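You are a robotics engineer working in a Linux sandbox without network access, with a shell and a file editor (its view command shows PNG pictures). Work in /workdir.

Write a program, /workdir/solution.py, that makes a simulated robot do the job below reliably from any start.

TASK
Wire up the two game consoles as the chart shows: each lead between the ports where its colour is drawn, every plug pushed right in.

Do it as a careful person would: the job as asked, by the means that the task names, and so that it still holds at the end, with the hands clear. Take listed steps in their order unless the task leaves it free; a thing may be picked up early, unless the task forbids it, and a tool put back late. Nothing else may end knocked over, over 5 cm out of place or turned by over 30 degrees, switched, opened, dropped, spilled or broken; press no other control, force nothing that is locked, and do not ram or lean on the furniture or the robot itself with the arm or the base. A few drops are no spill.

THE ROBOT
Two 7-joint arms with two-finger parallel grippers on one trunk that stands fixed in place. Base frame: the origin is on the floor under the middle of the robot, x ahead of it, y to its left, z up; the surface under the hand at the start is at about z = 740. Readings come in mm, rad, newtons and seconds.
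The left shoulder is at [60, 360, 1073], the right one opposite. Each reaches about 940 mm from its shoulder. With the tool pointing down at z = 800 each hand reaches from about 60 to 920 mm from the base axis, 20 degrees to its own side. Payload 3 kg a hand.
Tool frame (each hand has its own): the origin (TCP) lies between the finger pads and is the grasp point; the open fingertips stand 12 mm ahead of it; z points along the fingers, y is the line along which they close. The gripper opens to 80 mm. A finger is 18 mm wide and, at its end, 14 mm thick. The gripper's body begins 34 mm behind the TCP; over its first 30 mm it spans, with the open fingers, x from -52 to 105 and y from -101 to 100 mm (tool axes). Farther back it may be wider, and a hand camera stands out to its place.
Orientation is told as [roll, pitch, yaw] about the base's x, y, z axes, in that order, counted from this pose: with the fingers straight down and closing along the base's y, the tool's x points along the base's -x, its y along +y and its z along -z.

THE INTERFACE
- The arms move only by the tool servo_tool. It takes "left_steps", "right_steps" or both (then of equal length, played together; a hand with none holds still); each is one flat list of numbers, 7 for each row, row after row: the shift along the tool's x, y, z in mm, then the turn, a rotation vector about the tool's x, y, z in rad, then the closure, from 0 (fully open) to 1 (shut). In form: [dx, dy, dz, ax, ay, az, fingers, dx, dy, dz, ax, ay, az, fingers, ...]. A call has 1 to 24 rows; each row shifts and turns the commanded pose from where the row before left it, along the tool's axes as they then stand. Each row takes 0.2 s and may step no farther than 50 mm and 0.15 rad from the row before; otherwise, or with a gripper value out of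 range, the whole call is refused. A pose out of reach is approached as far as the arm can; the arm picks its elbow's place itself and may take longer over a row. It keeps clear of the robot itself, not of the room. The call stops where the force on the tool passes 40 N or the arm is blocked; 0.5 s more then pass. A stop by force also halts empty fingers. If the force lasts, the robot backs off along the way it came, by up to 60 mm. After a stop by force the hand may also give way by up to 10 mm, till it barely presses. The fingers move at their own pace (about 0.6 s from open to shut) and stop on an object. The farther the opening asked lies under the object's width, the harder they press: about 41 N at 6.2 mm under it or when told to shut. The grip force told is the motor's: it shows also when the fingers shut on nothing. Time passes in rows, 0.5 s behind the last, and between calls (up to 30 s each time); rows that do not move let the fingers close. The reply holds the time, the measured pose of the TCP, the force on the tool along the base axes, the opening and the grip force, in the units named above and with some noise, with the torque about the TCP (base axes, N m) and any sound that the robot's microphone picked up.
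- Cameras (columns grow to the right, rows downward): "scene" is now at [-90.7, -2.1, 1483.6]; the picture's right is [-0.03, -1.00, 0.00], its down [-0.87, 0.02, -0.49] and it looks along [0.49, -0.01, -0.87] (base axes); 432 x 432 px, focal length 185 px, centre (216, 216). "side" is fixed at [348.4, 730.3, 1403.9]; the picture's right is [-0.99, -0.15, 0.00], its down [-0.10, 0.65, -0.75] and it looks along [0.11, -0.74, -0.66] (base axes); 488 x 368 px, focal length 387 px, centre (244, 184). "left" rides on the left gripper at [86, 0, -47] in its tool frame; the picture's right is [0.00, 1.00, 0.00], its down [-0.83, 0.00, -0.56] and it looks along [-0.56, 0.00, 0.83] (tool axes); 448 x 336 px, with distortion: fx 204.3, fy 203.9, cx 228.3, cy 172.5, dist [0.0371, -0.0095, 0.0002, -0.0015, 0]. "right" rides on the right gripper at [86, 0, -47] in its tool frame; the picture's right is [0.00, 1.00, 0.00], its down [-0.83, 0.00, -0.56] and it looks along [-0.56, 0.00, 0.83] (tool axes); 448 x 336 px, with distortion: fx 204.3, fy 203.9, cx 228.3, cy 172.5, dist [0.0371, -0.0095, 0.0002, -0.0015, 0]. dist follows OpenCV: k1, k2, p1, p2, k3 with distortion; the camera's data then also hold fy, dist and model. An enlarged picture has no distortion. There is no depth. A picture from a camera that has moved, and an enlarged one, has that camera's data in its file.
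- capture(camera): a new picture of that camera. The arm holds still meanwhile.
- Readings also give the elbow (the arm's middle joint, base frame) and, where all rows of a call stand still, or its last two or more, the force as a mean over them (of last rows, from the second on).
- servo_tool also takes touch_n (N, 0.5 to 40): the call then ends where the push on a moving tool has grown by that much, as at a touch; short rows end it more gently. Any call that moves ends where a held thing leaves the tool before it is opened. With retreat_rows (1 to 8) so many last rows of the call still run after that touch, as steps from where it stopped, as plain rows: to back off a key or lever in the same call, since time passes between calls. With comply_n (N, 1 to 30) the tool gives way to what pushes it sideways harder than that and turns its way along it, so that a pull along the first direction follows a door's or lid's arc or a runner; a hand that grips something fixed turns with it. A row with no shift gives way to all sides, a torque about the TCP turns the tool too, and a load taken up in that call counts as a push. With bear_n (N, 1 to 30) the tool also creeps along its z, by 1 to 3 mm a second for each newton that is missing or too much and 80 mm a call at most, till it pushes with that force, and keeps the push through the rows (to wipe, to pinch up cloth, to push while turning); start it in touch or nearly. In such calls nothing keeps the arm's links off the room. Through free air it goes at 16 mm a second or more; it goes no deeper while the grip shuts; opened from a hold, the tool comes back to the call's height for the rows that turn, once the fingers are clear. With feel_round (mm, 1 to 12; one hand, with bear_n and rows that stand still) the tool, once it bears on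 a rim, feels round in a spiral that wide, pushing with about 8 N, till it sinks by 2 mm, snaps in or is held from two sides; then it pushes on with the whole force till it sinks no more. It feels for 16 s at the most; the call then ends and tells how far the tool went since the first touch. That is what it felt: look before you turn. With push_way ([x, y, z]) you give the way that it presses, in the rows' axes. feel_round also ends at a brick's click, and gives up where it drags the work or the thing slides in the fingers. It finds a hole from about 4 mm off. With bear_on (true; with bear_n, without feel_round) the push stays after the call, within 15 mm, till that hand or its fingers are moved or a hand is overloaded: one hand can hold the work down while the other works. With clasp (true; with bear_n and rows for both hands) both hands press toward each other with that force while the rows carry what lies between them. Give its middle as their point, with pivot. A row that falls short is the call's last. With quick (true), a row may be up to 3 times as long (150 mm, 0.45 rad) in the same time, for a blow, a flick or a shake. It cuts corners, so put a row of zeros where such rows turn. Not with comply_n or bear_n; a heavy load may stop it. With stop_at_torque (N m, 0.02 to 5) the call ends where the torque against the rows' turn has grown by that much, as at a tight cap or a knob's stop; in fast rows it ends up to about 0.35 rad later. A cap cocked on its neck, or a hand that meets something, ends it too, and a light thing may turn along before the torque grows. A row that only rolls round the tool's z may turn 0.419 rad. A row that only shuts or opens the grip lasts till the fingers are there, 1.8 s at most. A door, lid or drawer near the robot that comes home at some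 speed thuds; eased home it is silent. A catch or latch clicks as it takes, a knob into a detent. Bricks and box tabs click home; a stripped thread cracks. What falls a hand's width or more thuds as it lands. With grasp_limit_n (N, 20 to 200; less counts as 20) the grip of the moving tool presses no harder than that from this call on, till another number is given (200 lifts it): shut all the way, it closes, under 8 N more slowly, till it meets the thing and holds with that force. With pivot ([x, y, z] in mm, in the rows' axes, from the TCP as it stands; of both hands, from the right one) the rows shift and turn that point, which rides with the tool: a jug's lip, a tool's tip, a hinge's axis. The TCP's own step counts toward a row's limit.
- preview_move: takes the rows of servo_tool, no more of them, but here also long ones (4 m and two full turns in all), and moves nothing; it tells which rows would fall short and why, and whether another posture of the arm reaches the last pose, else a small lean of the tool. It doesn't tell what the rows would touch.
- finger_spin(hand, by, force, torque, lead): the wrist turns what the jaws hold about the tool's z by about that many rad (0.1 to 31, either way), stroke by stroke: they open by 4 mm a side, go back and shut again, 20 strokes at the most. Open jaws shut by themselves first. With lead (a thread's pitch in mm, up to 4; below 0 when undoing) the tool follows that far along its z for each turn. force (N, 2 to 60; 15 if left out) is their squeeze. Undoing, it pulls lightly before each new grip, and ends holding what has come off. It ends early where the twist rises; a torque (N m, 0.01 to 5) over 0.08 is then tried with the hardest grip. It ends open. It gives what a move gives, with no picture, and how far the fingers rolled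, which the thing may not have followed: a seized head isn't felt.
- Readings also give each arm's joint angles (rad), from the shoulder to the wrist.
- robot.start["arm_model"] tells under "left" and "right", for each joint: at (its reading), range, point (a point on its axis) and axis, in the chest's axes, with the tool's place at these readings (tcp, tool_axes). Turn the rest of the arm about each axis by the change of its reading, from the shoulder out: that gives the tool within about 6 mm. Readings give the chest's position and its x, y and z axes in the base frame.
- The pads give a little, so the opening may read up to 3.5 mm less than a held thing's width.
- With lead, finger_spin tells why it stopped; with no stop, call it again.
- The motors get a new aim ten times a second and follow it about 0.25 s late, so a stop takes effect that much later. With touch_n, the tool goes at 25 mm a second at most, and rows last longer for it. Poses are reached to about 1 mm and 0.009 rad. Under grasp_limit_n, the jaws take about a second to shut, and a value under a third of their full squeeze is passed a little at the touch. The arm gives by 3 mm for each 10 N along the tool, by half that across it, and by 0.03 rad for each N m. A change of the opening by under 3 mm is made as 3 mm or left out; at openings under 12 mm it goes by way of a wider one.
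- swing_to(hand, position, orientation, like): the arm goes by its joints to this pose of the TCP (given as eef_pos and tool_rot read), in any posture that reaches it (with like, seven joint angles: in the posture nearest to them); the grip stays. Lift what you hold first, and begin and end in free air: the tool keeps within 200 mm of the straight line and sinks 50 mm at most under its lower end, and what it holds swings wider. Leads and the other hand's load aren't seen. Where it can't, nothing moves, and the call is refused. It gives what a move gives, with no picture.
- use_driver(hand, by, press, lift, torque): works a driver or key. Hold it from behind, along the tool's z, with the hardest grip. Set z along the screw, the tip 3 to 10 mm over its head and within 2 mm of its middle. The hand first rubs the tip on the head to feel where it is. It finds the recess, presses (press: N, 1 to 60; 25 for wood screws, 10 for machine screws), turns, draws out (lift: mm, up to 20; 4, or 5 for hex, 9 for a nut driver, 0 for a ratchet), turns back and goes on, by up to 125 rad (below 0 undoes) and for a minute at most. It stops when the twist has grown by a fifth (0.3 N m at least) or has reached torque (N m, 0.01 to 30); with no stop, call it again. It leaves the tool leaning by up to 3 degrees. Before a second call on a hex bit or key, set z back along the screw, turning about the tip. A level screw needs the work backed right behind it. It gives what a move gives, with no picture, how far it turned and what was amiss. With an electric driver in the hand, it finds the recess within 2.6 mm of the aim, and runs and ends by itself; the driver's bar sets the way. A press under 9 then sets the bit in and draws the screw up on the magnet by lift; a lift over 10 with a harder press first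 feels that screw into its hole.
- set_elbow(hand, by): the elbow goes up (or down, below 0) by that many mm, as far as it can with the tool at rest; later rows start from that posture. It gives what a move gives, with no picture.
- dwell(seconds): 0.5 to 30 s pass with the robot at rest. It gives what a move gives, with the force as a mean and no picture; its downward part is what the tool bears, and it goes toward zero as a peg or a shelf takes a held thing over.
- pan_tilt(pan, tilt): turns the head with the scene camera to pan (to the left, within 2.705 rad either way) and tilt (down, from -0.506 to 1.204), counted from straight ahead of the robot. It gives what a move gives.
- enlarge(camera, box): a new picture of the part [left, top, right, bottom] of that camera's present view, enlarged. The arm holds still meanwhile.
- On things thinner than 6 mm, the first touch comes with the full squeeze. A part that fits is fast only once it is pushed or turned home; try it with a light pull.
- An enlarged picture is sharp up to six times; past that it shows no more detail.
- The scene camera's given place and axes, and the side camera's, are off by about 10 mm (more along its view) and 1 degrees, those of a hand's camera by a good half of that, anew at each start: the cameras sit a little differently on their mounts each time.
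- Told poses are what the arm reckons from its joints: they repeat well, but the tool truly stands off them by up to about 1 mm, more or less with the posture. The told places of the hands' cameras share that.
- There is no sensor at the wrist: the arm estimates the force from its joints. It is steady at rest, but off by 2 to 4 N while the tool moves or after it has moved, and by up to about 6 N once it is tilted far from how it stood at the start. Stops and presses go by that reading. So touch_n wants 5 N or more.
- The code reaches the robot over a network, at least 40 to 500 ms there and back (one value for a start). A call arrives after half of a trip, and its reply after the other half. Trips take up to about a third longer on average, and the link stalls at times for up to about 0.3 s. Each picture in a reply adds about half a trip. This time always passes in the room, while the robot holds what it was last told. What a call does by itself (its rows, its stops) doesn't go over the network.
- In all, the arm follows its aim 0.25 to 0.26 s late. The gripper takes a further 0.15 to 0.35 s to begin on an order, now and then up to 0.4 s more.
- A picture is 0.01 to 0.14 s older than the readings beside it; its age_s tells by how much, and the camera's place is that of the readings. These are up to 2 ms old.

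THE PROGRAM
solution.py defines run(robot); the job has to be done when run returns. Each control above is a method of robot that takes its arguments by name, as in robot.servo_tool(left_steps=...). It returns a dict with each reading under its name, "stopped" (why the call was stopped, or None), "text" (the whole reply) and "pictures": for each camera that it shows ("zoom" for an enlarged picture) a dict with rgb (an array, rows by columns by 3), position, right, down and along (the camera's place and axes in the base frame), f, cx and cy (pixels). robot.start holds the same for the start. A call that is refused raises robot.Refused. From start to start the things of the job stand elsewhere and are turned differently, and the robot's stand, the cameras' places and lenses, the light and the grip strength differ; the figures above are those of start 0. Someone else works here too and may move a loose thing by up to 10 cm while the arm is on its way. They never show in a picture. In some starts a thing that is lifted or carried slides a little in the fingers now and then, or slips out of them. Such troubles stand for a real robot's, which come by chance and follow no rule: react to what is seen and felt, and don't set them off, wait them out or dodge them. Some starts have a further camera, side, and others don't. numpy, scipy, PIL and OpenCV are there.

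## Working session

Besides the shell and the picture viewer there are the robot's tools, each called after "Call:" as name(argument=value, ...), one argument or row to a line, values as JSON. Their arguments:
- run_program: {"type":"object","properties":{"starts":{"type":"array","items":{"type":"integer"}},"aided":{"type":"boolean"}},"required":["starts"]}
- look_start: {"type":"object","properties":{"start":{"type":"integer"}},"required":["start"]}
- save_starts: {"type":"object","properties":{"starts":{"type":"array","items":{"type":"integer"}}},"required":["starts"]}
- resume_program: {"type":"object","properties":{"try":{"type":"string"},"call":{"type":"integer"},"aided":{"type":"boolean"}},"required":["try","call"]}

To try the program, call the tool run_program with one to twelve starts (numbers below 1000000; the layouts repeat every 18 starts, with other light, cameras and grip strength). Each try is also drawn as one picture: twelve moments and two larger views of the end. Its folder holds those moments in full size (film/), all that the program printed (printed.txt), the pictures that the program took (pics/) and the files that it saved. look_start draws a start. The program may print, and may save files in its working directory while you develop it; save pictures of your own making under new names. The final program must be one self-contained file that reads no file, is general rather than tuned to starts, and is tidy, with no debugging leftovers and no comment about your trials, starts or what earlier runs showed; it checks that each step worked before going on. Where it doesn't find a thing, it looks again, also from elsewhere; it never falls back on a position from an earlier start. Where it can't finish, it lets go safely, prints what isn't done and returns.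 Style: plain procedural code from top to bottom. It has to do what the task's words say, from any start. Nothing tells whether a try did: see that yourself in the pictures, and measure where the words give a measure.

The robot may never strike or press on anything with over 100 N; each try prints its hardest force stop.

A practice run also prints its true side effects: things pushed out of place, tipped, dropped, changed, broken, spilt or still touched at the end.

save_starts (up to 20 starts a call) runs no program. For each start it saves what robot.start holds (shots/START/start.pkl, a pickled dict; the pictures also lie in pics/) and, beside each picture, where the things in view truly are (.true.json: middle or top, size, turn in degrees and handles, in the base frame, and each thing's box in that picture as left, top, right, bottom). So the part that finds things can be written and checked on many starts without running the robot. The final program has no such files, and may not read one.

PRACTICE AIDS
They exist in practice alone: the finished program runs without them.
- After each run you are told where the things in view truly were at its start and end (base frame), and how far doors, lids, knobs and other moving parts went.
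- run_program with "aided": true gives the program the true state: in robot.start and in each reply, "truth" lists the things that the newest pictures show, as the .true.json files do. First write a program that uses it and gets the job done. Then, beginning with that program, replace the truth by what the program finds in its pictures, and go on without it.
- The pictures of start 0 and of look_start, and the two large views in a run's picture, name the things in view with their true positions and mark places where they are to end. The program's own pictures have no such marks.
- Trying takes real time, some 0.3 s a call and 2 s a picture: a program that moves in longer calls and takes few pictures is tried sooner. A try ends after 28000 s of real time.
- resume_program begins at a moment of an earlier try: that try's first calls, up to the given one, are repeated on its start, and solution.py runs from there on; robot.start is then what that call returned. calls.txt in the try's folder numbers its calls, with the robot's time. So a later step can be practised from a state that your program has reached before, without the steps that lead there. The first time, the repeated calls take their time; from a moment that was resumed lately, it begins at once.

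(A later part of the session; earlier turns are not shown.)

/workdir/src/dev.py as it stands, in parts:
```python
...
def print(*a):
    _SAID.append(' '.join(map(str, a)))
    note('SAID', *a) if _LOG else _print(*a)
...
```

Call:
run_program(
  starts=[199,201,203,208,212,215,198,207,200,211,204,206],
  aided=false,
)

```text
start 199: the program ran to its end; ended at 655 s after 394 calls; force stops 0; side effects: none; picture: runs/027_start199/film.png
truly, at the start (base frame, mm): yellow lead middle [285.0, 198.0, 742.0]; yellow plug middle [443.0, 379.0, 746.0], turned -96.0 degrees; yellow plug middle [405.0, -9.0, 746.0], turned -96.0 degrees; green lead middle [317.0, 183.0, 744.0]; green plug middle [414.0, 192.0, 745.0], turned -116.0 degrees; green plug middle [373.0, 101.0, 746.0], turned -116.0 degrees; blue lead middle [354.0, 101.0, 743.0]; blue plug middle [441.0, 141.0, 746.0], turned -95.0 degrees; blue plug middle [434.0, 48.0, 746.0], turned -94.0 degrees; red lead middle [291.0, -282.0, 742.0]; red plug middle [421.0, -94.0, 746.0], turned -87.0 degrees; red plug middle [442.0, -453.0, 746.0], turned -87.0 degrees; white lead middle [377.0, -190.0, 743.0]; white plug middle [462.0, -136.0, 746.0], turned -91.0 degrees; white plug middle [460.0, -247.0, 746.0], turned -91.0 degrees; small monitor middle [606.0, -266.0, 841.0], turned -90.0 degrees
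truly, at the end (base frame, mm): yellow lead middle [356.0, 186.0, 750.0]; yellow plug middle [488.0, 380.0, 774.0], turned -86.0 degrees; yellow plug middle [510.0, -10.0, 774.0], turned -91.0 degrees; green lead middle [410.0, 258.0, 762.0]; green plug middle [493.0, 311.0, 774.0], turned -87.0 degrees; green plug middle [494.0, 210.0, 774.0], turned -89.0 degrees; blue lead middle [420.0, 89.0, 762.0]; blue plug middle [495.0, 141.0, 774.0], turned -90.0 degrees; blue plug middle [510.0, 46.0, 773.0], turned -90.0 degrees; red lead middle [370.0, -256.0, 751.0]; red plug middle [512.0, -70.0, 774.0], turned -90.0 degrees; red plug middle [513.0, -430.0, 774.0], turned -90.0 degrees; white lead middle [416.0, -176.0, 762.0]; white plug middle [510.0, -127.0, 773.0], turned -91.0 degrees; white plug middle [490.0, -235.0, 774.0], turned -91.0 degrees; speaker middle [591.0, -430.0, 826.0], turned -90.0 degrees
All ten plugs are home.

start 201: the program ran to its end; ended at 670 s after 393 calls; force stops 0; side effects: none; picture: runs/027_start201/film.png
truly, at the start (base frame, mm): yellow lead middle [312.0, 224.0, 742.0]; yellow plug middle [452.0, 427.0, 746.0], turned -81.0 degrees; yellow plug middle [463.0, 38.0, 746.0], turned -89.0 degrees; green lead middle [321.0, 305.0, 743.0]; green plug middle [406.0, 351.0, 745.0], turned -92.0 degrees; green plug middle [403.0, 251.0, 745.0], turned -94.0 degrees; blue lead middle [360.0, 165.0, 743.0]; blue plug middle [455.0, 169.0, 746.0], turned -117.0 degrees; blue plug middle [413.0, 86.0, 746.0], turned -117.0 degrees; red lead middle [326.0, -199.0, 742.0]; red plug middle [476.0, -27.0, 746.0], turned -93.0 degrees; red plug middle [456.0, -386.0, 746.0], turned -93.0 degrees; white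 lead middle [325.0, -161.0, 745.0]; white plug middle [376.0, -77.0, 746.0], turned -69.0 degrees; white plug middle [429.0, -181.0, 746.0], turned -69.0 degrees; small monitor middle [611.0, -217.0, 841.0], turned -92.0 degrees
truly, at the end (base frame, mm): yellow lead middle [366.0, 232.0, 750.0]; yellow plug middle [508.0, 430.0, 773.0], turned -90.0 degrees; yellow plug middle [509.0, 41.0, 774.0], turned -90.0 degrees; green lead middle [426.0, 311.0, 762.0]; green plug middle [509.0, 360.0, 774.0], turned -90.0 degrees; green plug middle [509.0, 260.0, 774.0], turned -90.0 degrees; blue lead middle [426.0, 143.0, 763.0]; blue plug middle [510.0, 190.0, 774.0], turned -90.0 degrees; blue plug middle [509.0, 97.0, 774.0], turned -90.0 degrees; red lead middle [363.0, -199.0, 751.0]; red plug middle [512.0, -19.0, 774.0], turned -90.0 degrees; red plug middle [499.0, -383.0, 774.0], turned -90.0 degrees; white lead middle [419.0, -126.0, 762.0]; white plug middle [510.0, -76.0, 774.0], turned -90.0 degrees; white plug middle [496.0, -183.0, 774.0], turned -91.0 degrees; speaker middle [578.0, -382.0, 826.0], turned -90.0 degrees
All ten plugs are home.

start 203: the program ran to its end; ended at 609 s after 378 calls; force stops 0; side effects: none; picture: runs/027_start203/film.png
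truly, at the start (base frame, mm): yellow lead middle [325.0, 210.0, 720.0]; yellow plug middle [473.0, 392.0, 746.0], turned -94.0 degrees; yellow plug middle [443.0, 4.0, 746.0], turned -95.0 degrees; green lead middle [341.0, 292.0, 743.0]; green plug middle [433.0, 323.0, 745.0], turned -102.0 degrees; green plug middle [413.0, 225.0, 745.0], turned -102.0 degrees; blue lead middle [395.0, 98.0, 743.0]; blue plug middle [468.0, 160.0, 746.0], turned -79.0 degrees; blue plug middle [486.0, 69.0, 746.0], turned -79.0 degrees; red lead middle [407.0, -190.0, 742.0]; red plug middle [577.0, -16.0, 746.0], turned -100.0 degrees; red plug middle [513.0, -370.0, 746.0], turned -100.0 degrees; white lead middle [475.0, -28.0, 746.0]; white plug middle [569.0, 30.0, 746.0], turned -104.0 degrees; white plug middle [541.0, -77.0, 746.0], turned -104.0 degrees; small monitor middle [725.0, -218.0, 841.0], turned -90.0 degrees
truly, at the end (base frame, mm): yellow lead middle [452.0, 221.0, 750.0]; yellow plug middle [589.0, 425.0, 774.0], turned -78.0 degrees; yellow plug middle [609.0, 40.0, 774.0], turned -90.0 degrees; green lead middle [523.0, 302.0, 762.0]; green plug middle [603.0, 357.0, 774.0], turned -80.0 degrees; green plug middle [609.0, 260.0, 774.0], turned -90.0 degrees; blue lead middle [526.0, 143.0, 762.0]; blue plug middle [609.0, 190.0, 774.0], turned -90.0 degrees; blue plug middle [608.0, 97.0, 773.0], turned -90.0 degrees; red lead middle [461.0, -213.0, 751.0]; red plug middle [611.0, -20.0, 774.0], turned -90.0 degrees; red plug middle [589.0, -385.0, 774.0], turned -86.0 degrees; white lead middle [532.0, -156.0, 764.0]; white plug middle [609.0, -77.0, 773.0], turned -90.0 degrees; white plug middle [609.0, -188.0, 773.0], turned -90.0 degrees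; speaker middle [667.0, -381.0, 826.0], turned -86.0 degrees
All ten plugs are home.

start 208: the program ran to its end; ended at 620 s after 387 calls; force stops 0; side effects: none; picture: runs/027_start208/film.png
truly, at the start (base frame, mm): yellow lead middle [318.0, 139.0, 719.0]; yellow plug middle [432.0, 347.0, 746.0], turned -84.0 degrees; yellow plug middle [469.0, -41.0, 746.0], turned -86.0 degrees; green lead middle [430.0, 295.0, 743.0]; green plug middle [530.0, 324.0, 745.0], turned -111.0 degrees; green plug middle [494.0, 231.0, 745.0], turned -111.0 degrees; blue lead middle [421.0, 27.0, 743.0]; blue plug middle [482.0, 101.0, 746.0], turned -69.0 degrees; blue plug middle [516.0, 15.0, 746.0], turned -69.0 degrees; red lead middle [404.0, -244.0, 742.0]; red plug middle [541.0, -46.0, 746.0], turned -90.0 degrees; red plug middle [542.0, -405.0, 746.0], turned -90.0 degrees; white lead middle [453.0, -158.0, 743.0]; white plug middle [539.0, -104.0, 746.0], turned -91.0 degrees; white plug middle [537.0, -215.0, 746.0], turned -91.0 degrees; cream console middle [684.0, 176.0, 790.0], turned -93.0 degrees
truly, at the end (base frame, mm): yellow lead middle [446.0, 175.0, 750.0]; yellow plug middle [590.0, 380.0, 774.0], turned -81.0 degrees; yellow plug middle [594.0, -8.0, 774.0], turned -91.0 degrees; green lead middle [510.0, 253.0, 762.0]; green plug middle [600.0, 312.0, 774.0], turned -83.0 degrees; green plug middle [586.0, 216.0, 774.0], turned -93.0 degrees; blue lead middle [506.0, 97.0, 762.0]; blue plug middle [582.0, 146.0, 774.0], turned -93.0 degrees; blue plug middle [595.0, 49.0, 773.0], turned -92.0 degrees; red lead middle [451.0, -254.0, 751.0]; red plug middle [594.0, -68.0, 774.0], turned -92.0 degrees;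 red plug middle [590.0, -436.0, 774.0], turned -99.0 degrees; white lead middle [516.0, -185.0, 762.0]; white plug middle [589.0, -125.0, 773.0], turned -91.0 degrees; white plug middle [609.0, -238.0, 774.0], turned -90.0 degrees; speaker middle [668.0, -448.0, 826.0], turned -99.0 degrees
All ten plugs are home.

start 212: the program ran to its end; ended at 541 s after 411 calls; force stops 0; side effects: none; picture: runs/027_start212/film.png
truly, at the start (base frame, mm): yellow lead middle [478.0, 183.0, 742.0]; yellow plug middle [632.0, 369.0, 746.0], turned -93.0 degrees; yellow plug middle [608.0, -20.0, 746.0], turned -93.0 degrees; green lead middle [460.0, 263.0, 745.0]; green plug middle [549.0, 294.0, 745.0], turned -103.0 degrees; green plug middle [537.0, 199.0, 745.0], turned -101.0 degrees; blue lead middle [501.0, 70.0, 743.0]; blue plug middle [578.0, 127.0, 746.0], turned -82.0 degrees; blue plug middle [590.0, 35.0, 746.0], turned -82.0 degrees; red lead middle [529.0, -223.0, 743.0]; red plug middle [675.0, -51.0, 746.0], turned -89.0 degrees; red plug middle [667.0, -410.0, 746.0], turned -93.0 degrees; white lead middle [529.0, -141.0, 744.0]; white plug middle [630.0, -125.0, 746.0], turned -115.0 degrees; white plug middle [583.0, -226.0, 746.0], turned -115.0 degrees; small monitor middle [825.0, -268.0, 841.0], turned -90.0 degrees
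truly, at the end (base frame, mm): yellow lead middle [560.0, 184.0, 750.0]; yellow plug middle [699.0, 385.0, 774.0], turned -83.0 degrees; yellow plug middle [709.0, -9.0, 774.0], turned -90.0 degrees; green lead middle [616.0, 263.0, 762.0]; green plug middle [707.0, 316.0, 774.0], turned -84.0 degrees; green plug middle [692.0, 209.0, 774.0], turned -89.0 degrees; blue lead middle [619.0, 90.0, 762.0]; blue plug middle [693.0, 140.0, 774.0], turned -91.0 degrees; blue plug middle [710.0, 47.0, 773.0], turned -90.0 degrees; red lead middle [593.0, -248.0, 751.0]; red plug middle [711.0, -69.0, 774.0], turned -90.0 degrees; red plug middle [712.0, -430.0, 774.0], turned -90.0 degrees; white lead middle [627.0, -183.0, 757.0]; white plug middle [710.0, -126.0, 773.0], turned -90.0 degrees; white plug middle [709.0, -238.0, 774.0], turned -91.0 degrees; speaker middle [791.0, -430.0, 826.0], turned -90.0 degrees
At the monitor VIDEO: the white plug did not enter the port.
All ten plugs are home.

start 215: the program ran to its end; ended at 618 s after 392 calls; force stops 0; side effects: none; picture: runs/027_start215/film.png
truly, at the start (base frame, mm): yellow lead middle [303.0, 212.0, 741.0]; yellow plug middle [461.0, 392.0, 746.0], turned -96.0 degrees; yellow plug middle [423.0, 4.0, 747.0], turned -97.0 degrees; green lead middle [412.0, 248.0, 743.0]; green plug middle [464.0, 330.0, 745.0], turned -63.0 degrees; green plug middle [510.0, 241.0, 745.0], turned -63.0 degrees; blue lead middle [407.0, 153.0, 743.0]; blue plug middle [498.0, 184.0, 746.0], turned -100.0 degrees; blue plug middle [481.0, 92.0, 746.0], turned -100.0 degrees; red lead middle [336.0, -217.0, 742.0]; red plug middle [481.0, -41.0, 746.0], turned -92.0 degrees; red plug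 middle [470.0, -401.0, 746.0], turned -92.0 degrees; white lead middle [419.0, -24.0, 744.0]; white plug middle [512.0, 24.0, 746.0], turned -94.0 degrees; white plug middle [495.0, -86.0, 746.0], turned -92.0 degrees; small monitor middle [675.0, -218.0, 841.0], turned -90.0 degrees
truly, at the end (base frame, mm): yellow lead middle [423.0, 220.0, 750.0]; yellow plug middle [559.0, 429.0, 774.0], turned -88.0 degrees; yellow plug middle [560.0, 40.0, 774.0], turned -90.0 degrees; green lead middle [476.0, 310.0, 762.0]; green plug middle [559.0, 360.0, 774.0], turned -90.0 degrees; green plug middle [560.0, 260.0, 774.0], turned -90.0 degrees; blue lead middle [477.0, 143.0, 763.0]; blue plug middle [559.0, 190.0, 774.0], turned -90.0 degrees; blue plug middle [560.0, 97.0, 774.0], turned -90.0 degrees; red lead middle [409.0, -228.0, 751.0]; red plug middle [562.0, -20.0, 774.0], turned -89.0 degrees; red plug middle [545.0, -382.0, 774.0], turned -91.0 degrees; white lead middle [481.0, -113.0, 765.0]; white plug middle [560.0, -77.0, 774.0], turned -90.0 degrees; white plug middle [559.0, -188.0, 774.0], turned -91.0 degrees; speaker middle [624.0, -383.0, 826.0], turned -90.0 degrees
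All ten plugs are home.

start 198: the program ran to its end; ended at 651 s after 410 calls; force stops 0; side effects: none; picture: runs/027_start198/film.png
truly, at the start (base frame, mm): yellow lead middle [243.0, 192.0, 733.0]; yellow plug middle [399.0, 376.0, 746.0], turned -95.0 degrees; yellow plug middle [367.0, -13.0, 746.0], turned -95.0 degrees; green lead middle [278.0, 246.0, 743.0]; green plug middle [366.0, 290.0, 745.0], turned -94.0 degrees; green plug middle [359.0, 190.0, 745.0], turned -94.0 degrees; blue lead middle [363.0, 139.0, 743.0]; blue plug middle [462.0, 142.0, 746.0], turned -122.0 degrees; blue plug middle [413.0, 63.0, 746.0], turned -122.0 degrees; red lead middle [283.0, -124.0, 743.0]; red plug middle [466.0, 12.0, 746.0], turned -106.0 degrees; red plug middle [369.0, -335.0, 746.0], turned -106.0 degrees; white lead middle [372.0, -186.0, 743.0]; white plug middle [468.0, -153.0, 746.0], turned -104.0 degrees; white plug middle [442.0, -261.0, 746.0], turned -104.0 degrees; grey console middle [598.0, 346.0, 790.0], turned -90.0 degrees
truly, at the end (base frame, mm): yellow lead middle [363.0, 186.0, 748.0]; yellow plug middle [498.0, 381.0, 774.0], turned -90.0 degrees; yellow plug middle [510.0, -10.0, 773.0], turned -90.0 degrees; green lead middle [421.0, 264.0, 761.0]; green plug middle [497.0, 312.0, 773.0], turned -93.0 degrees; green plug middle [510.0, 210.0, 774.0], turned -89.0 degrees; blue lead middle [427.0, 87.0, 762.0]; blue plug middle [510.0, 140.0, 774.0], turned -91.0 degrees; blue plug middle [509.0, 47.0, 773.0], turned -91.0 degrees; red lead middle [371.0, -250.0, 751.0]; red plug middle [512.0, -70.0, 774.0], turned -90.0 degrees; red plug middle [509.0, -439.0, 774.0], turned -86.0 degrees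; white lead middle [420.0, -180.0, 761.0]; white plug middle [509.0, -127.0, 773.0], turned -90.0 degrees; white plug middle [498.0, -239.0, 774.0], turned -90.0 degrees; speaker middle [588.0, -433.0, 826.0], turned -86.0 degrees
At the cream console LINK: the green plug has slid in the fingers.
All ten plugs are home.

start 207: the program ran to its end; ended at 623 s after 404 calls; force stops 0; side effects: none; picture: runs/027_start207/film.png
truly, at the start (base frame, mm): yellow lead middle [289.0, 213.0, 742.0]; yellow plug middle [451.0, 391.0, 746.0], turned -94.0 degrees; yellow plug middle [407.0, 4.0, 746.0], turned -97.0 degrees; green lead middle [286.0, 263.0, 745.0]; green plug middle [369.0, 317.0, 745.0], turned -85.0 degrees; green plug middle [371.0, 217.0, 745.0], turned -86.0 degrees; blue lead middle [331.0, 118.0, 743.0]; blue plug middle [410.0, 172.0, 746.0], turned -85.0 degrees; blue plug middle [419.0, 79.0, 746.0], turned -85.0 degrees; red lead middle [281.0, -247.0, 742.0]; red plug middle [396.0, -50.0, 746.0], turned -82.0 degrees; red plug middle [444.0, -407.0, 746.0], turned -82.0 degrees; white lead middle [374.0, -150.0, 743.0]; white plug middle [475.0, -142.0, 746.0], turned -119.0 degrees; white plug middle [421.0, -239.0, 746.0], turned -119.0 degrees; small monitor middle [597.0, -268.0, 841.0], turned -91.0 degrees
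truly, at the end (base frame, mm): yellow lead middle [364.0, 191.0, 750.0]; yellow plug middle [504.0, 384.0, 774.0], turned -87.0 degrees; yellow plug middle [509.0, -10.0, 774.0], turned -90.0 degrees; green lead middle [426.0, 262.0, 762.0]; green plug middle [508.0, 315.0, 773.0], turned -89.0 degrees; green plug middle [510.0, 209.0, 774.0], turned -90.0 degrees; blue lead middle [426.0, 94.0, 762.0]; blue plug middle [509.0, 140.0, 774.0], turned -91.0 degrees; blue plug middle [508.0, 47.0, 773.0], turned -90.0 degrees; red lead middle [363.0, -244.0, 751.0]; red plug middle [511.0, -70.0, 774.0], turned -90.0 degrees; red plug middle [503.0, -431.0, 774.0], turned -98.0 degrees; white lead middle [412.0, -174.0, 762.0]; white plug middle [510.0, -127.0, 773.0], turned -91.0 degrees; white plug middle [481.0, -236.0, 774.0], turned -92.0 degrees; speaker middle [582.0, -442.0, 826.0], turned -98.0 degrees
All ten plugs are home.

start 200: the program ran to its end; ended at 541 s after 382 calls; force stops 0; side effects: none; picture: runs/027_start200/film.png
truly, at the start (base frame, mm): yellow lead middle [347.0, 132.0, 740.0]; yellow plug middle [438.0, 354.0, 746.0], turned -77.0 degrees; yellow plug middle [527.0, -26.0, 746.0], turned -77.0 degrees; green lead middle [403.0, 224.0, 743.0]; green plug middle [464.0, 301.0, 745.0], turned -69.0 degrees; green plug middle [500.0, 208.0, 745.0], turned -69.0 degrees; blue lead middle [467.0, 118.0, 743.0]; blue plug middle [557.0, 150.0, 746.0], turned -100.0 degrees; blue plug middle [542.0, 58.0, 746.0], turned -100.0 degrees; red lead middle [384.0, -239.0, 742.0]; red plug middle [566.0, -101.0, 746.0], turned -105.0 degrees; red plug middle [473.0, -449.0, 746.0], turned -105.0 degrees;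 white lead middle [454.0, -265.0, 743.0]; white plug middle [511.0, -181.0, 746.0], turned -67.0 degrees; white plug middle [554.0, -284.0, 746.0], turned -67.0 degrees; small monitor middle [725.0, -268.0, 841.0], turned -90.0 degrees
truly, at the end (base frame, mm): yellow lead middle [467.0, 178.0, 750.0]; yellow plug middle [609.0, 380.0, 774.0], turned -90.0 degrees; yellow plug middle [610.0, -10.0, 774.0], turned -90.0 degrees; green lead middle [526.0, 261.0, 762.0]; green plug middle [609.0, 310.0, 774.0], turned -91.0 degrees; green plug middle [609.0, 210.0, 774.0], turned -90.0 degrees; blue lead middle [526.0, 93.0, 762.0]; blue plug middle [609.0, 140.0, 774.0], turned -90.0 degrees; blue plug middle [609.0, 47.0, 773.0], turned -90.0 degrees; red lead middle [458.0, -238.0, 751.0]; red plug middle [612.0, -70.0, 774.0], turned -90.0 degrees; red plug middle [591.0, -434.0, 774.0], turned -101.0 degrees; white lead middle [526.0, -182.0, 758.0]; white plug middle [608.0, -127.0, 773.0], turned -90.0 degrees; white plug middle [609.0, -238.0, 774.0], turned -90.0 degrees; speaker middle [668.0, -449.0, 826.0], turned -102.0 degrees
All ten plugs are home.

start 211: the program ran to its end; ended at 602 s after 435 calls; force stops 0; side effects: none; picture: runs/027_start211/film.png
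truly, at the start (base frame, mm): yellow lead middle [280.0, 178.0, 742.0]; yellow plug middle [399.0, 386.0, 746.0], turned -84.0 degrees; yellow plug middle [439.0, -2.0, 746.0], turned -84.0 degrees; green lead middle [312.0, 232.0, 743.0]; green plug middle [392.0, 288.0, 745.0], turned -85.0 degrees; green plug middle [400.0, 189.0, 745.0], turned -85.0 degrees; blue lead middle [354.0, 100.0, 743.0]; blue plug middle [437.0, 149.0, 746.0], turned -89.0 degrees; blue plug middle [439.0, 56.0, 746.0], turned -89.0 degrees; red lead middle [297.0, -269.0, 742.0]; red plug middle [409.0, -70.0, 746.0], turned -82.0 degrees; red plug middle [462.0, -426.0, 746.0], turned -82.0 degrees; white lead middle [358.0, -194.0, 743.0]; white plug middle [443.0, -139.0, 746.0], turned -90.0 degrees; white plug middle [442.0, -250.0, 746.0], turned -90.0 degrees; cream console middle [610.0, 175.0, 790.0], turned -90.0 degrees
truly, at the end (base frame, mm): yellow lead middle [366.0, 186.0, 750.0]; yellow plug middle [510.0, 388.0, 773.0], turned -87.0 degrees; yellow plug middle [510.0, -2.0, 774.0], turned -90.0 degrees; green lead middle [427.0, 265.0, 761.0]; green plug middle [510.0, 319.0, 773.0], turned -91.0 degrees; green plug middle [510.0, 210.0, 774.0], turned -90.0 degrees; blue lead middle [427.0, 96.0, 762.0]; blue plug middle [510.0, 140.0, 774.0], turned -91.0 degrees; blue plug middle [509.0, 54.0, 773.0], turned -87.0 degrees; red lead middle [371.0, -250.0, 751.0]; red plug middle [512.0, -62.0, 774.0], turned -90.0 degrees; red plug middle [513.0, -430.0, 774.0], turned -90.0 degrees; white lead middle [426.0, -178.0, 763.0]; white plug middle [509.0, -119.0, 773.0], turned -91.0 degrees; white plug middle [509.0, -238.0, 774.0], turned -90.0 degrees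; speaker middle [591.0, -430.0, 826.0], turned -90.0 degrees
All ten plugs are home.

start 204: the program ran to its end; ended at 39 s after 27 calls; force stops 0; side effects: none; picture: runs/027_start204/film.png
truly, at the start (base frame, mm): yellow lead middle [448.0, 150.0, 740.0]; yellow plug middle [550.0, 367.0, 746.0], turned -80.0 degrees; yellow plug middle [620.0, -17.0, 746.0], turned -80.0 degrees; green lead middle [555.0, 236.0, 743.0]; green plug middle [638.0, 287.0, 745.0], turned -89.0 degrees; green plug middle [640.0, 187.0, 745.0], turned -89.0 degrees; blue lead middle [525.0, 64.0, 743.0]; blue plug middle [596.0, 128.0, 746.0], turned -77.0 degrees; blue plug middle [616.0, 38.0, 746.0], turned -77.0 degrees; red lead middle [503.0, -226.0, 742.0]; red plug middle [653.0, -55.0, 746.0], turned -93.0 degrees; red plug middle [633.0, -414.0, 746.0], turned -93.0 degrees; white lead middle [544.0, -202.0, 743.0]; white plug middle [610.0, -125.0, 746.0], turned -73.0 degrees; white plug middle [642.0, -231.0, 746.0], turned -73.0 degrees; small monitor middle [825.0, -268.0, 841.0], turned -90.0 degrees
truly, at the end (base frame, mm): yellow lead middle [448.0, 150.0, 740.0]; yellow plug middle [550.0, 367.0, 746.0], turned -80.0 degrees; yellow plug middle [620.0, -17.0, 746.0], turned -80.0 degrees; green lead middle [555.0, 236.0, 743.0]; green plug middle [638.0, 287.0, 745.0], turned -89.0 degrees; green plug middle [640.0, 187.0, 745.0], turned -89.0 degrees; blue lead middle [525.0, 64.0, 743.0]; blue plug middle [596.0, 128.0, 746.0], turned -77.0 degrees; blue plug middle [616.0, 38.0, 746.0], turned -77.0 degrees; red lead middle [503.0, -226.0, 742.0]; red plug middle [653.0, -55.0, 746.0], turned -93.0 degrees; red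 plug middle [633.0, -414.0, 746.0], turned -93.0 degrees; white lead middle [544.0, -202.0, 743.0]; white plug middle [610.0, -125.0, 746.0], turned -73.0 degrees; white plug middle [642.0, -231.0, 746.0], turned -73.0 degrees; speaker middle [790.0, -430.0, 826.0], turned -90.0 degrees
Looking again: the left camera does not show the fingers clearly.
Looking again: the left camera does not show the fingers clearly.
Looking again: the left camera does not show the fingers clearly.
Giving up: the left camera could not be calibrated.
Not done: all ports

start 206: the program ran to its end; ended at 659 s after 424 calls; force stops 0; side effects: none; picture: runs/027_start206/film.png
truly, at the start (base frame, mm): yellow lead middle [454.0, 130.0, 742.0]; yellow plug middle [606.0, 315.0, 746.0], turned -94.0 degrees; yellow plug middle [580.0, -74.0, 746.0], turned -94.0 degrees; green lead middle [489.0, 175.0, 743.0]; green plug middle [570.0, 230.0, 745.0], turned -87.0 degrees; green plug middle [576.0, 130.0, 745.0], turned -87.0 degrees; blue lead middle [503.0, 57.0, 743.0]; blue plug middle [598.0, 64.0, 746.0], turned -115.0 degrees; blue plug middle [559.0, -20.0, 746.0], turned -115.0 degrees; red lead middle [393.0, -302.0, 727.0]; red plug middle [526.0, -120.0, 746.0], turned -87.0 degrees; red plug middle [537.0, -474.0, 746.0], turned -89.0 degrees; white lead middle [517.0, -239.0, 743.0]; white plug middle [601.0, -183.0, 746.0], turned -90.0 degrees; white plug middle [602.0, -294.0, 746.0], turned -90.0 degrees; small monitor middle [764.0, -320.0, 841.0], turned -91.0 degrees
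truly, at the end (base frame, mm): yellow lead middle [515.0, 134.0, 750.0]; yellow plug middle [659.0, 330.0, 774.0], turned -90.0 degrees; yellow plug middle [659.0, -59.0, 774.0], turned -90.0 degrees; green lead middle [576.0, 210.0, 762.0]; green plug middle [659.0, 260.0, 774.0], turned -90.0 degrees; green plug middle [660.0, 160.0, 774.0], turned -90.0 degrees; blue lead middle [576.0, 43.0, 762.0]; blue plug middle [659.0, 90.0, 774.0], turned -90.0 degrees; blue plug middle [659.0, -3.0, 773.0], turned -90.0 degrees; red lead middle [522.0, -296.0, 751.0]; red plug middle [662.0, -120.0, 774.0], turned -90.0 degrees; red plug middle [662.0, -492.0, 774.0], turned -91.0 degrees; white lead middle [570.0, -228.0, 762.0]; white plug middle [659.0, -176.0, 773.0], turned -91.0 degrees; white plug middle [649.0, -287.0, 774.0], turned -92.0 degrees; speaker middle [741.0, -492.0, 826.0], turned -90.0 degrees
At the monitor VIDEO: the white plug did not enter the port.
All ten plugs are home.
```

```bash
cd /workdir && cp solution.py tmp/solution_027.py && ls runs/027_start204 runs/027_start204/pics && cat runs/027_start204/calls.txt | cut -c1-200 && cat src/e_calib.py | head -80 && cat tmp/sh.py
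```

```text
runs/027_start204:
calls.txt
film
film.png
pics
printed.txt
solution.py

runs/027_start204/pics:
000_left.json
000_left.png
000_right.json
000_right.png
000_scene.json
000_scene.png
000_side.json
000_side.png
005_zoom.json
005_zoom.png
006_zoom.json
006_zoom.png
007_zoom.json
007_zoom.png
009_zoom.json
009_zoom.png
014_zoom.json
014_zoom.png
015_zoom.json
015_zoom.png
016_zoom.json
016_zoom.png
019_zoom.json
019_zoom.png
024_zoom.json
024_zoom.png
025_zoom.json
025_zoom.png
026_zoom.json
026_zoom.png
029_zoom.json
029_zoom.png
1 2.7 s servo_tool
2 4.0 s servo_tool
3 5.4 s servo_tool
4 5.8 s enlarge
5 6.4 s enlarge
6 7.0 s enlarge
7 9.4 s servo_tool
8 9.7 s enlarge
9 12.1 s servo_tool
10 14.2 s servo_tool
11 15.6 s servo_tool
12 16.0 s enlarge
13 16.7 s enlarge
14 17.2 s enlarge
15 19.4 s servo_tool
16 19.7 s enlarge
17 22.1 s servo_tool
18 25.2 s servo_tool
19 26.7 s servo_tool
20 27.0 s enlarge
21 27.7 s enlarge
22 28.3 s enlarge
23 30.9 s servo_tool
24 31.2 s enlarge
25 33.4 s servo_tool
26 36.0 s servo_tool
27 38.6 s servo_tool
# ---------------------------------------------------------------- hand cameras

def pad_borders(opening):
    """Points, directions and outward sides of the borders between dark pads and light fingers."""
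    borders = []
    for side in (1, -1):
        borders += [[(9, side * (opening / 2 + 9.4), z), (0, 0, 1), (0, side, 0)] for z in np.linspace(-3, 9, 14)]
        borders += [[(x, side * (opening / 2 + 8.0), -4.8), (1, 0, 0), (0, side, 0)] for x in np.linspace(-7, 7.5, 14)]
    return np.array(borders, float).transpose(1, 0, 2)


def finger_view(arm, mount, points):
    view = make_view(enlarge(arm["robot"], arm["side"], dict(arm["lens"], pose=mount), points), mount)
    return view, pad_borders(float(read(arm, "gripper_width")))


def calibrate(arm):
    """Find how the camera really sits on the hand from what it sees of the fingers."""
    told = arm["mount"]
    set_opening(arm, 80)
    view, (points, _, outward) = finger_view(arm, told, None)
    shifts = grid(span(16, 1), span(16, 1), span(34, 2))
    shifted = points[::2] - (shifts @ told[:3, :3].T)[:, None]
    light, dark = (sample(view["light"], project(view, shifted + k * outward[::2])) for k in (1.5, -1.5))
    contrast = np.minimum(light - dark, 1).reshape(len(shifts), 4, -1).mean(2)
    change = np.r_[shifts[(contrast.min(1) + contrast.mean(1)).argmax()], 0, 0, 0]

    around = grid([-12, 12], [-12, 12], [-8, 14])
    shots = [finger_view(arm, told @ frame(*change), around + [0, y, 0]) for y in (47, -47)]
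    set_opening(arm, 20)
    shots.append(finger_view(arm, told @ frame(*change), around * [1, 2.3, 1]))
    set_opening(arm, 80)

    for reach in (3, 1.5, 0.6, 0.3):
        seen = []
        for view, (points, along, outward) in shots:
            view["pose"] = told @ frame(*change)
            pixels, normals = outward_normals(view, points, along, outward)
            edges, rise = find_edges(view["rgb"].mean(2), pixels, normals, reach * view["f"] / 100)
            good = in_view(view, pixels) & (rise > 8)
            seen.append((view, points[good], edges[good], normals[good]))

        def errors(change):
            mount = told @ frame(*change)
            return np.concatenate([edge_errors(dict(view, pose=mount), *rest) for view, *rest in seen]
                                  + [10 * change[3:]])

        fit = least_squares(errors, change, loss="soft_l1", f_scale=0.5, x_scale=[1, 1, 1, 0.01, 0.01, 0.01])
        change = fit.x
    note("calib", arm["side"], change * [1, 1, 1, 100, 100, 100], len(fit.fun), np.median(abs(fit.fun)))
    if len(fit.fun) < 66 or np.median(abs(fit.fun)) > 1.0:
        raise Trouble(f"the {arm['side']} camera does not show the fingers clearly")
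    arm["mount"] = told @ frame(*change)


def new_arm(robot, side):
    arm = {"robot": robot, "side": side, "reading": robot.start, "opening": 80.0, "held": None, "parked": False,
           "rest": hand_frame(430, 400 if side == "left" else -400, 1060),
           "lens": make_view(robot.start["pictures"][side])}
    arm["mount"] = inv(tool(arm)) @ arm["lens"]["pose"]
    return arm


import sys; sys.path[:0]=['/workdir','/workdir/tmp']
import rec
# sh.py cols scale run:call ...
ims=[];C={}
for a in sys.argv[3:]:
    run,c=a.split(':')
    if run not in C: C[run]=rec.load(run)[1]
    for c in c.split(','):
        n,kw,r=C[run][int(c)-1]
        ims.append((run+' '+c,list(r['pictures'].values())[0]['rgb'],kw.get('camera')!='scene'))
rec.montage(ims,int(sys.argv[1]),float(sys.argv[2]))
```

```bash
cd /workdir && python -c "
from PIL import Image
import glob
fs=['000_left','000_right','005_zoom','006_zoom','007_zoom','009_zoom','014_zoom','015_zoom','016_zoom','019_zoom','024_zoom','029_zoom']
ims=[Image.open('runs/027_start204/pics/%s.png'%f).convert('RGB') for f in fs]
print([i.size for i in ims])
W=Image.new('RGB',(448*4,336*3))
for k,i in enumerate(ims): W.paste(i.resize((448,336)),(448*(k%4),336*(k//4)))
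W.save('tmp/m.png')
"; cat runs/027_start204/pics/000_left.json runs/027_start204/pics/005_zoom.json; grep -h "^calib\| calib" runs/02[0-6]*/log.txt | cut -c1-150 | sort -u | head -60
```

```text
[(448, 336), (448, 336), (448, 333), (448, 333), (448, 333), (448, 333), (448, 333), (448, 333), (448, 333), (448, 333), (448, 333), (448, 333)]
{"position": [497.7, 199.8, 1066.7], "right": [0.0001, 1.0, 0.0003], "down": [0.8257, -0.0002, 0.5641], "along": [0.5641, 0.0001, -0.8257], "f": 204.3, "cx": 228.3, "cy": 172.5, "fy": 203.9, "dist": [0.0371, -0.0095, 0.0002, -0.0015, 0], "model": "radial", "age_s": 0.096}{"position": [342.7, 399.4, 1107.3], "right": [-0.0002, 1.0, 0.0005], "down": [0.8256, -0.0001, 0.5642], "along": [0.5642, 0.0006, -0.8256], "f": 206.0, "cx": 227.0, "cy": 170.7, "age_s": 0.093}[18] calib right [ -1.73   0.94 -12.55   0.49  -0.19   1.1 ] 115 0.13
[18] calib right [ -3.32   1.49 -10.1    0.11   0.01   0.31] 115 0.24
[18] calib right [ -3.46  -2.28 -10.42  -0.32   0.6   -0.11] 115 0.14
[18] calib right [ -5.71   3.   -22.05   0.25  -0.47  -0.83] 115 0.14
[18] calib right [ 0.17 -3.34 -2.21 -0.13  0.75  0.53] 115 0.12
[18] calib right [ 1.17 -1.28 -1.26 -0.1   0.64 -0.64] 115 0.44
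[18] calib right [ 1.4  -2.85 12.01  0.09  0.79  0.63] 115 0.25
[18] calib right [ 1.79 -3.8   8.47  0.51  0.29 -0.41] 115 0.17
[18] calib right [ 2.46  8.03 -3.81  0.37  0.43  0.33] 115 0.12
[18] calib right [ 2.83  0.84  2.64  0.14 -0.01 -0.76] 115 0.13
[18] calib right [ 3.76 -0.75 -3.96  0.4  -0.99  0.48] 115 0.17
[18] calib right [ 4.63  1.36 12.57 -1.01 -1.24  0.79] 115 0.12
[18] calib right [ 5.79 -2.07 -5.42  0.    0.24  0.11] 115 0.22
[18] calib right [-0.58 -3.75  0.37 -0.7   0.65  0.16] 115 0.15
[18] calib right [-1.14  0.27  4.38 -1.21  0.04  0.19] 115 0.24
[18] calib right [-1.44 -1.11 -7.18 -0.56 -0.07  0.55] 115 0.15
[18] calib right [-2.16  2.43  7.49 -0.65 -1.25  0.45] 115 0.17
[18] calib right [-2.51  1.81 -0.87  0.19  0.41 -0.98] 115 0.17
[18] calib right [-2.95  1.15  1.53 -0.08 -0.22  0.48] 115 0.20
[18] calib right [-3.06  2.54 -0.78 -0.55 -0.11  0.24] 115 0.21
[18] calib right [-4.04 -4.79 -7.22 -0.04 -0.51  1.38] 115 0.14
[18] calib right [-4.29 -3.06 -3.36  0.64  0.59  0.16] 115 0.18
[18] calib right [-4.57  1.8  13.04 -0.41  0.43 -0.04] 115 0.17
[18] calib right [-6.57 -8.64 -4.28  0.14 -0.13  0.57] 115 0.19
[9] calib left [ 1.3   0.45  9.19  0.98  0.4  -1.28] 115 0.16
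[9] calib left [ 1.51 -0.45  3.65 -0.33 -0.27 -0.85] 115 0.33
[9] calib left [ 1.88  3.05 12.79 -0.01 -0.22  0.41] 115 0.20
[9] calib left [ 2.02 -2.49 -9.79 -0.9  -0.05 -0.07] 115 0.15
[9] calib left [ 2.7   2.12  0.35 -0.42 -0.44 -0.32] 115 0.26
[9] calib left [ 3.17  0.54 -3.81 -0.14  1.49 -0.23] 115 0.14
[9] calib left [ 3.4  -6.09 -4.71  0.2   0.66 -0.05] 115 0.14
[9] calib left [ 3.7  -2.56  2.3  -0.06  0.19 -0.3 ] 115 0.15
[9] calib left [ 3.82 -0.01  9.52  0.35  0.21  0.41] 115 0.17
[9] calib left [ 4.43 -4.73 -5.47  1.26 -0.37  0.98] 115 0.22
[9] calib left [ 4.89  7.03  7.33  0.23  0.76 -0.04] 115 0.13
[9] calib left [ 5.13  2.72  8.88 -0.13  0.15 -0.31] 115 0.18
[9] calib left [ 6.    1.15  9.76  0.38  0.17 -0.33] 115 0.22
[9] calib left [-0.59 -4.05 15.93 -0.08  0.62  0.48] 101 0.13
[9] calib left [-1.31  4.05 -9.7  -0.55 -0.1  -0.59] 115 0.16
[9] calib left [-1.35  3.28  1.14  0.31  0.17 -0.68] 115 0.28
[9] calib left [-1.55  1.31  7.7  -0.82 -0.16  0.72] 115 0.18
[9] calib left [-2.09  8.43 -0.38 -0.04 -0.06 -0.64] 115 0.21
[9] calib left [-2.29 -6.06 -0.09 -0.03  0.48 -0.67] 115 0.23
[9] calib left [-2.9   0.49  1.63  1.14 -0.45  0.38] 115 0.30
[9] calib left [-4.01  4.09 -3.73  1.09 -1.16  0.33] 115 0.17
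[9] calib left [-4.49 -0.98  0.15 -0.33  0.06 -0.01] 115 0.13
[9] calib left [-5.98  3.24  1.62  0.29  0.17 -0.62] 115 0.16
[9] calib left [-6.53  1.5   2.86  0.07  0.27  0.82] 115 0.11
```

View /workdir/tmp/m.png

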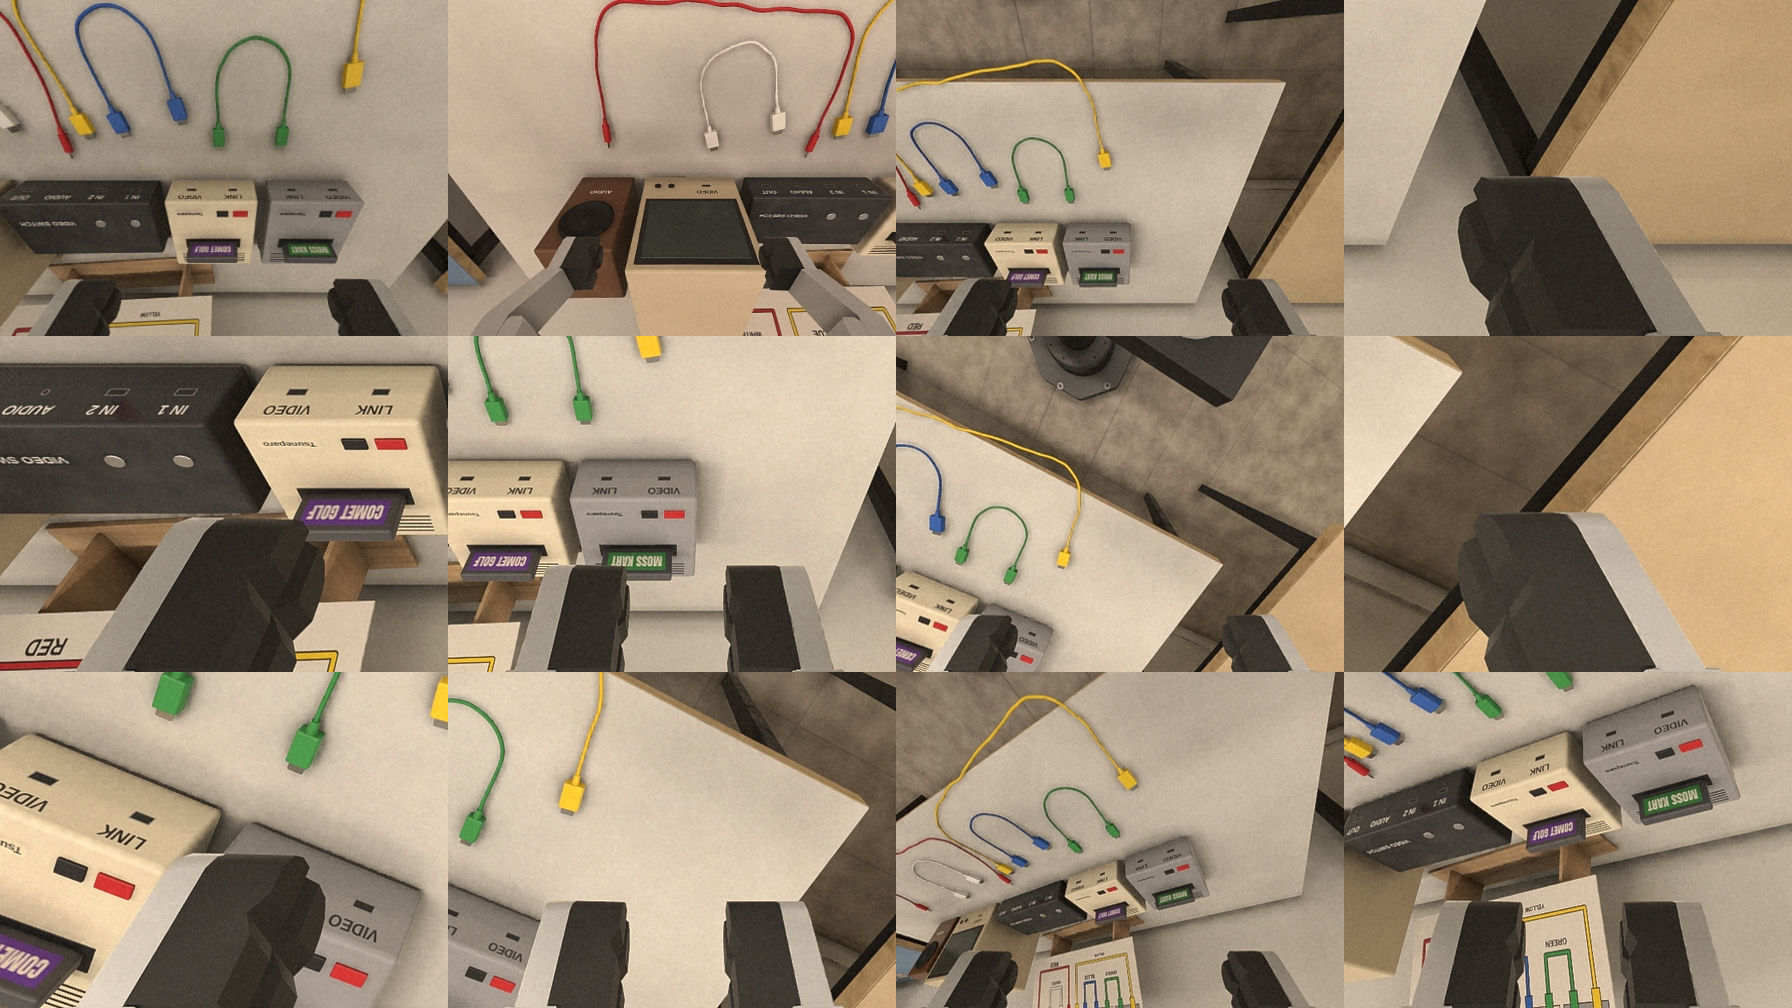

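```bash
cd /workdir && cat tmp/rec.py | head -60; ls runs | tr '\n' ' ' | cut -c1-3000; cat runs/027_start204/pics/00{6,7,9}_zoom.json; cat build.sh; cat tmp/res.sh
```

```text
import pickle,sys,cv2,numpy as np
def load(run): return pickle.load(open(f'runs/{run}/rec.pkl','rb'))
def montage(ims,cols,sc=1.0,out='tmp/m.png'):
    o=[]
    for name,im,flip in ims:
        im=np.clip(im,0,255).astype('u1')
        if im.ndim==2: im=np.dstack([im]*3)
        im=im[...,::-1]
        if flip: im=im[::-1,::-1]
        im=cv2.resize(im.copy(),None,fx=sc,fy=sc,interpolation=cv2.INTER_CUBIC if sc>=1 else cv2.INTER_AREA)
        cv2.putText(im,name,(3,13),0,0.45,(255,0,255),1);o.append(im)
    H=max(i.shape[0] for i in o);W=max(i.shape[1] for i in o)
    o=[cv2.copyMakeBorder(i,0,H-i.shape[0]+2,0,W-i.shape[1]+2,0) for i in o]
    while len(o)%cols: o.append(o[0]*0)
    cv2.imwrite(out,np.vstack([np.hstack(o[i:i+cols]) for i in range(0,len(o),cols)]))
def views(run):
    sys.path.insert(0,'.')
    import solution as S,re
    st,R=load(run)[:2];out={}
    class Rb: start=st
    arms={h:S.new_arm(Rb,h) for h in('left','right')}
    for l in open(f'runs/{run}/log.txt'):
        m=re.search(r'calib (\w+) \[(.*?)\]',l)
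        if m: arms[m[1]]['mount']=arms[m[1]]['mount']@S.frame(*(np.array(m[2].split(),float)/[1,1,1,100,100,100]))
    for i,(n,kw,r) in enumerate(R):
        if isinstance(r,str): continue
        if 'left_eef_pos' in r:
            for a in arms.values(): a['reading']=r
        if n=='enlarge':
            c=kw['camera'];out[i+1]=S.make_view(r['pictures']['zoom'],S.tool(arms[c])@arms[c]['mount'] if c in arms else None)
            out[i+1]['truth']=r.get('truth');out[i+1]['cam']=c
            if c in arms: out[i+1]['tool']=S.tool(arms[c])
    return out
if __name__=='__main__':
    # rec.py run cols scale first last
    st,R=load(sys.argv[1]);a,b=int(sys.argv[4]),int(sys.argv[5])
    montage([(str(i+1),list(r['pictures'].values())[0]['rgb'],kw.get('camera')!='scene') for i,(n,kw,r) in enumerate(R) if a<=i+1<=b and n in('enlarge','capture')],int(sys.argv[2]),float(sys.argv[3]))
002_start0 003_start7 004_start2 004_start4 004_start9 005_start2 005_start4 005_start9 006_start4 007_start4 008_start12 008_start2 008_start9 009_start4 010_start0 010_start16 010_start9 011_start13 012_start14 013_start4 014_start0 014_start16 014_start4 014_start9 015_start1 015_start10 015_start13 015_start17 015_start18 015_start2 015_start3 015_start5 015_start6 015_start7 015_start8 015_start9 016_start9 017_start1 017_start11 017_start12 017_start14 017_start15 017_start19 017_start21 017_start22 017_start27 017_start31 017_start34 017_start36 018_start14 019_start14 020_start1 021_start1 021_start14 021_start37 021_start38 021_start39 021_start41 021_start42 021_start43 021_start44 021_start45 021_start46 021_start53 022_start38 023_start53 024_start53 025_start101 025_start102 025_start103 025_start105 025_start106 025_start108 025_start110 025_start112 025_start114 025_start115 025_start116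 025_start117 026_start110 027_start198 027_start199 027_start200 027_start201 027_start203 027_start204 027_start206 027_start207 027_start208 027_start211 027_start212 027_start215 
{"position": [342.7, 399.4, 1107.3], "right": [-0.0002, 1.0, 0.0005], "down": [0.8257, -0.0001, 0.5642], "along": [0.5642, 0.0006, -0.8257], "f": 576.4, "cx": -161.2, "cy": -120.0, "age_s": 0.104}{"position": [342.7, 399.4, 1107.3], "right": [-0.0002, 1.0, 0.0005], "down": [0.8257, -0.0001, 0.5642], "along": [0.5642, 0.0006, -0.8257], "f": 559.8, "cx": 610.8, "cy": -106.0, "age_s": 0.122}{"position": [342.7, 399.4, 1107.3], "right": [-0.0002, 1.0, 0.0005], "down": [0.8257, -0.0001, 0.5642], "along": [0.5642, 0.0006, -0.8257], "f": 384.9, "cx": 234.6, "cy": 30.1, "age_s": 0.109}#!/bin/bash
cd /workdir
if [ "$1" = final ]; then cat src/[a-z]_*.py | grep -v '^ *note(' > solution.py; else cat src/[a-z]_*.py src/dev.py > solution.py; fi
python3 -m py_compile solution.py
#!/bin/bash
# res.sh RUN CALL "port name" side : solution.py that goes on from a saved state with attempts on one port
cd /workdir; ./build.sh
python3 - "$@" <<'P'
import sys,pickle,base64,zlib
run,call,names=sys.argv[1],int(sys.argv[2]),sys.argv[3].split(',')
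D=pickle.load(open(f'runs/{run}/states.pkl','rb'))
blob=base64.b64encode(zlib.compress(D[call]))
open('solution.py','a').write(f'''
def _run(robot):
    import base64,zlib
    arms,devices,ports=_pickle.loads(zlib.decompress(base64.b64decode({blob!r})))
    r=robot.dwell(seconds=0.5)
    for arm in arms.values(): arm.update(robot=robot,reading=r)
    for port in ports: port.setdefault("by boot", False)
    {sys.argv[4] if len(sys.argv)>4 else "pass"}
    for name in {names!r}:
        port=next(p for p in ports if p["name"]==name)
        for number in range(4):
            if port["home"]: break
            arm=arm_for(arms,port_pose(port)[1,3])
            note("=====", port["name"], port["colour"], arm["side"], number)
            attempt(connect,arm,port,devices)
        print(name,port["home"])
''')
P
```

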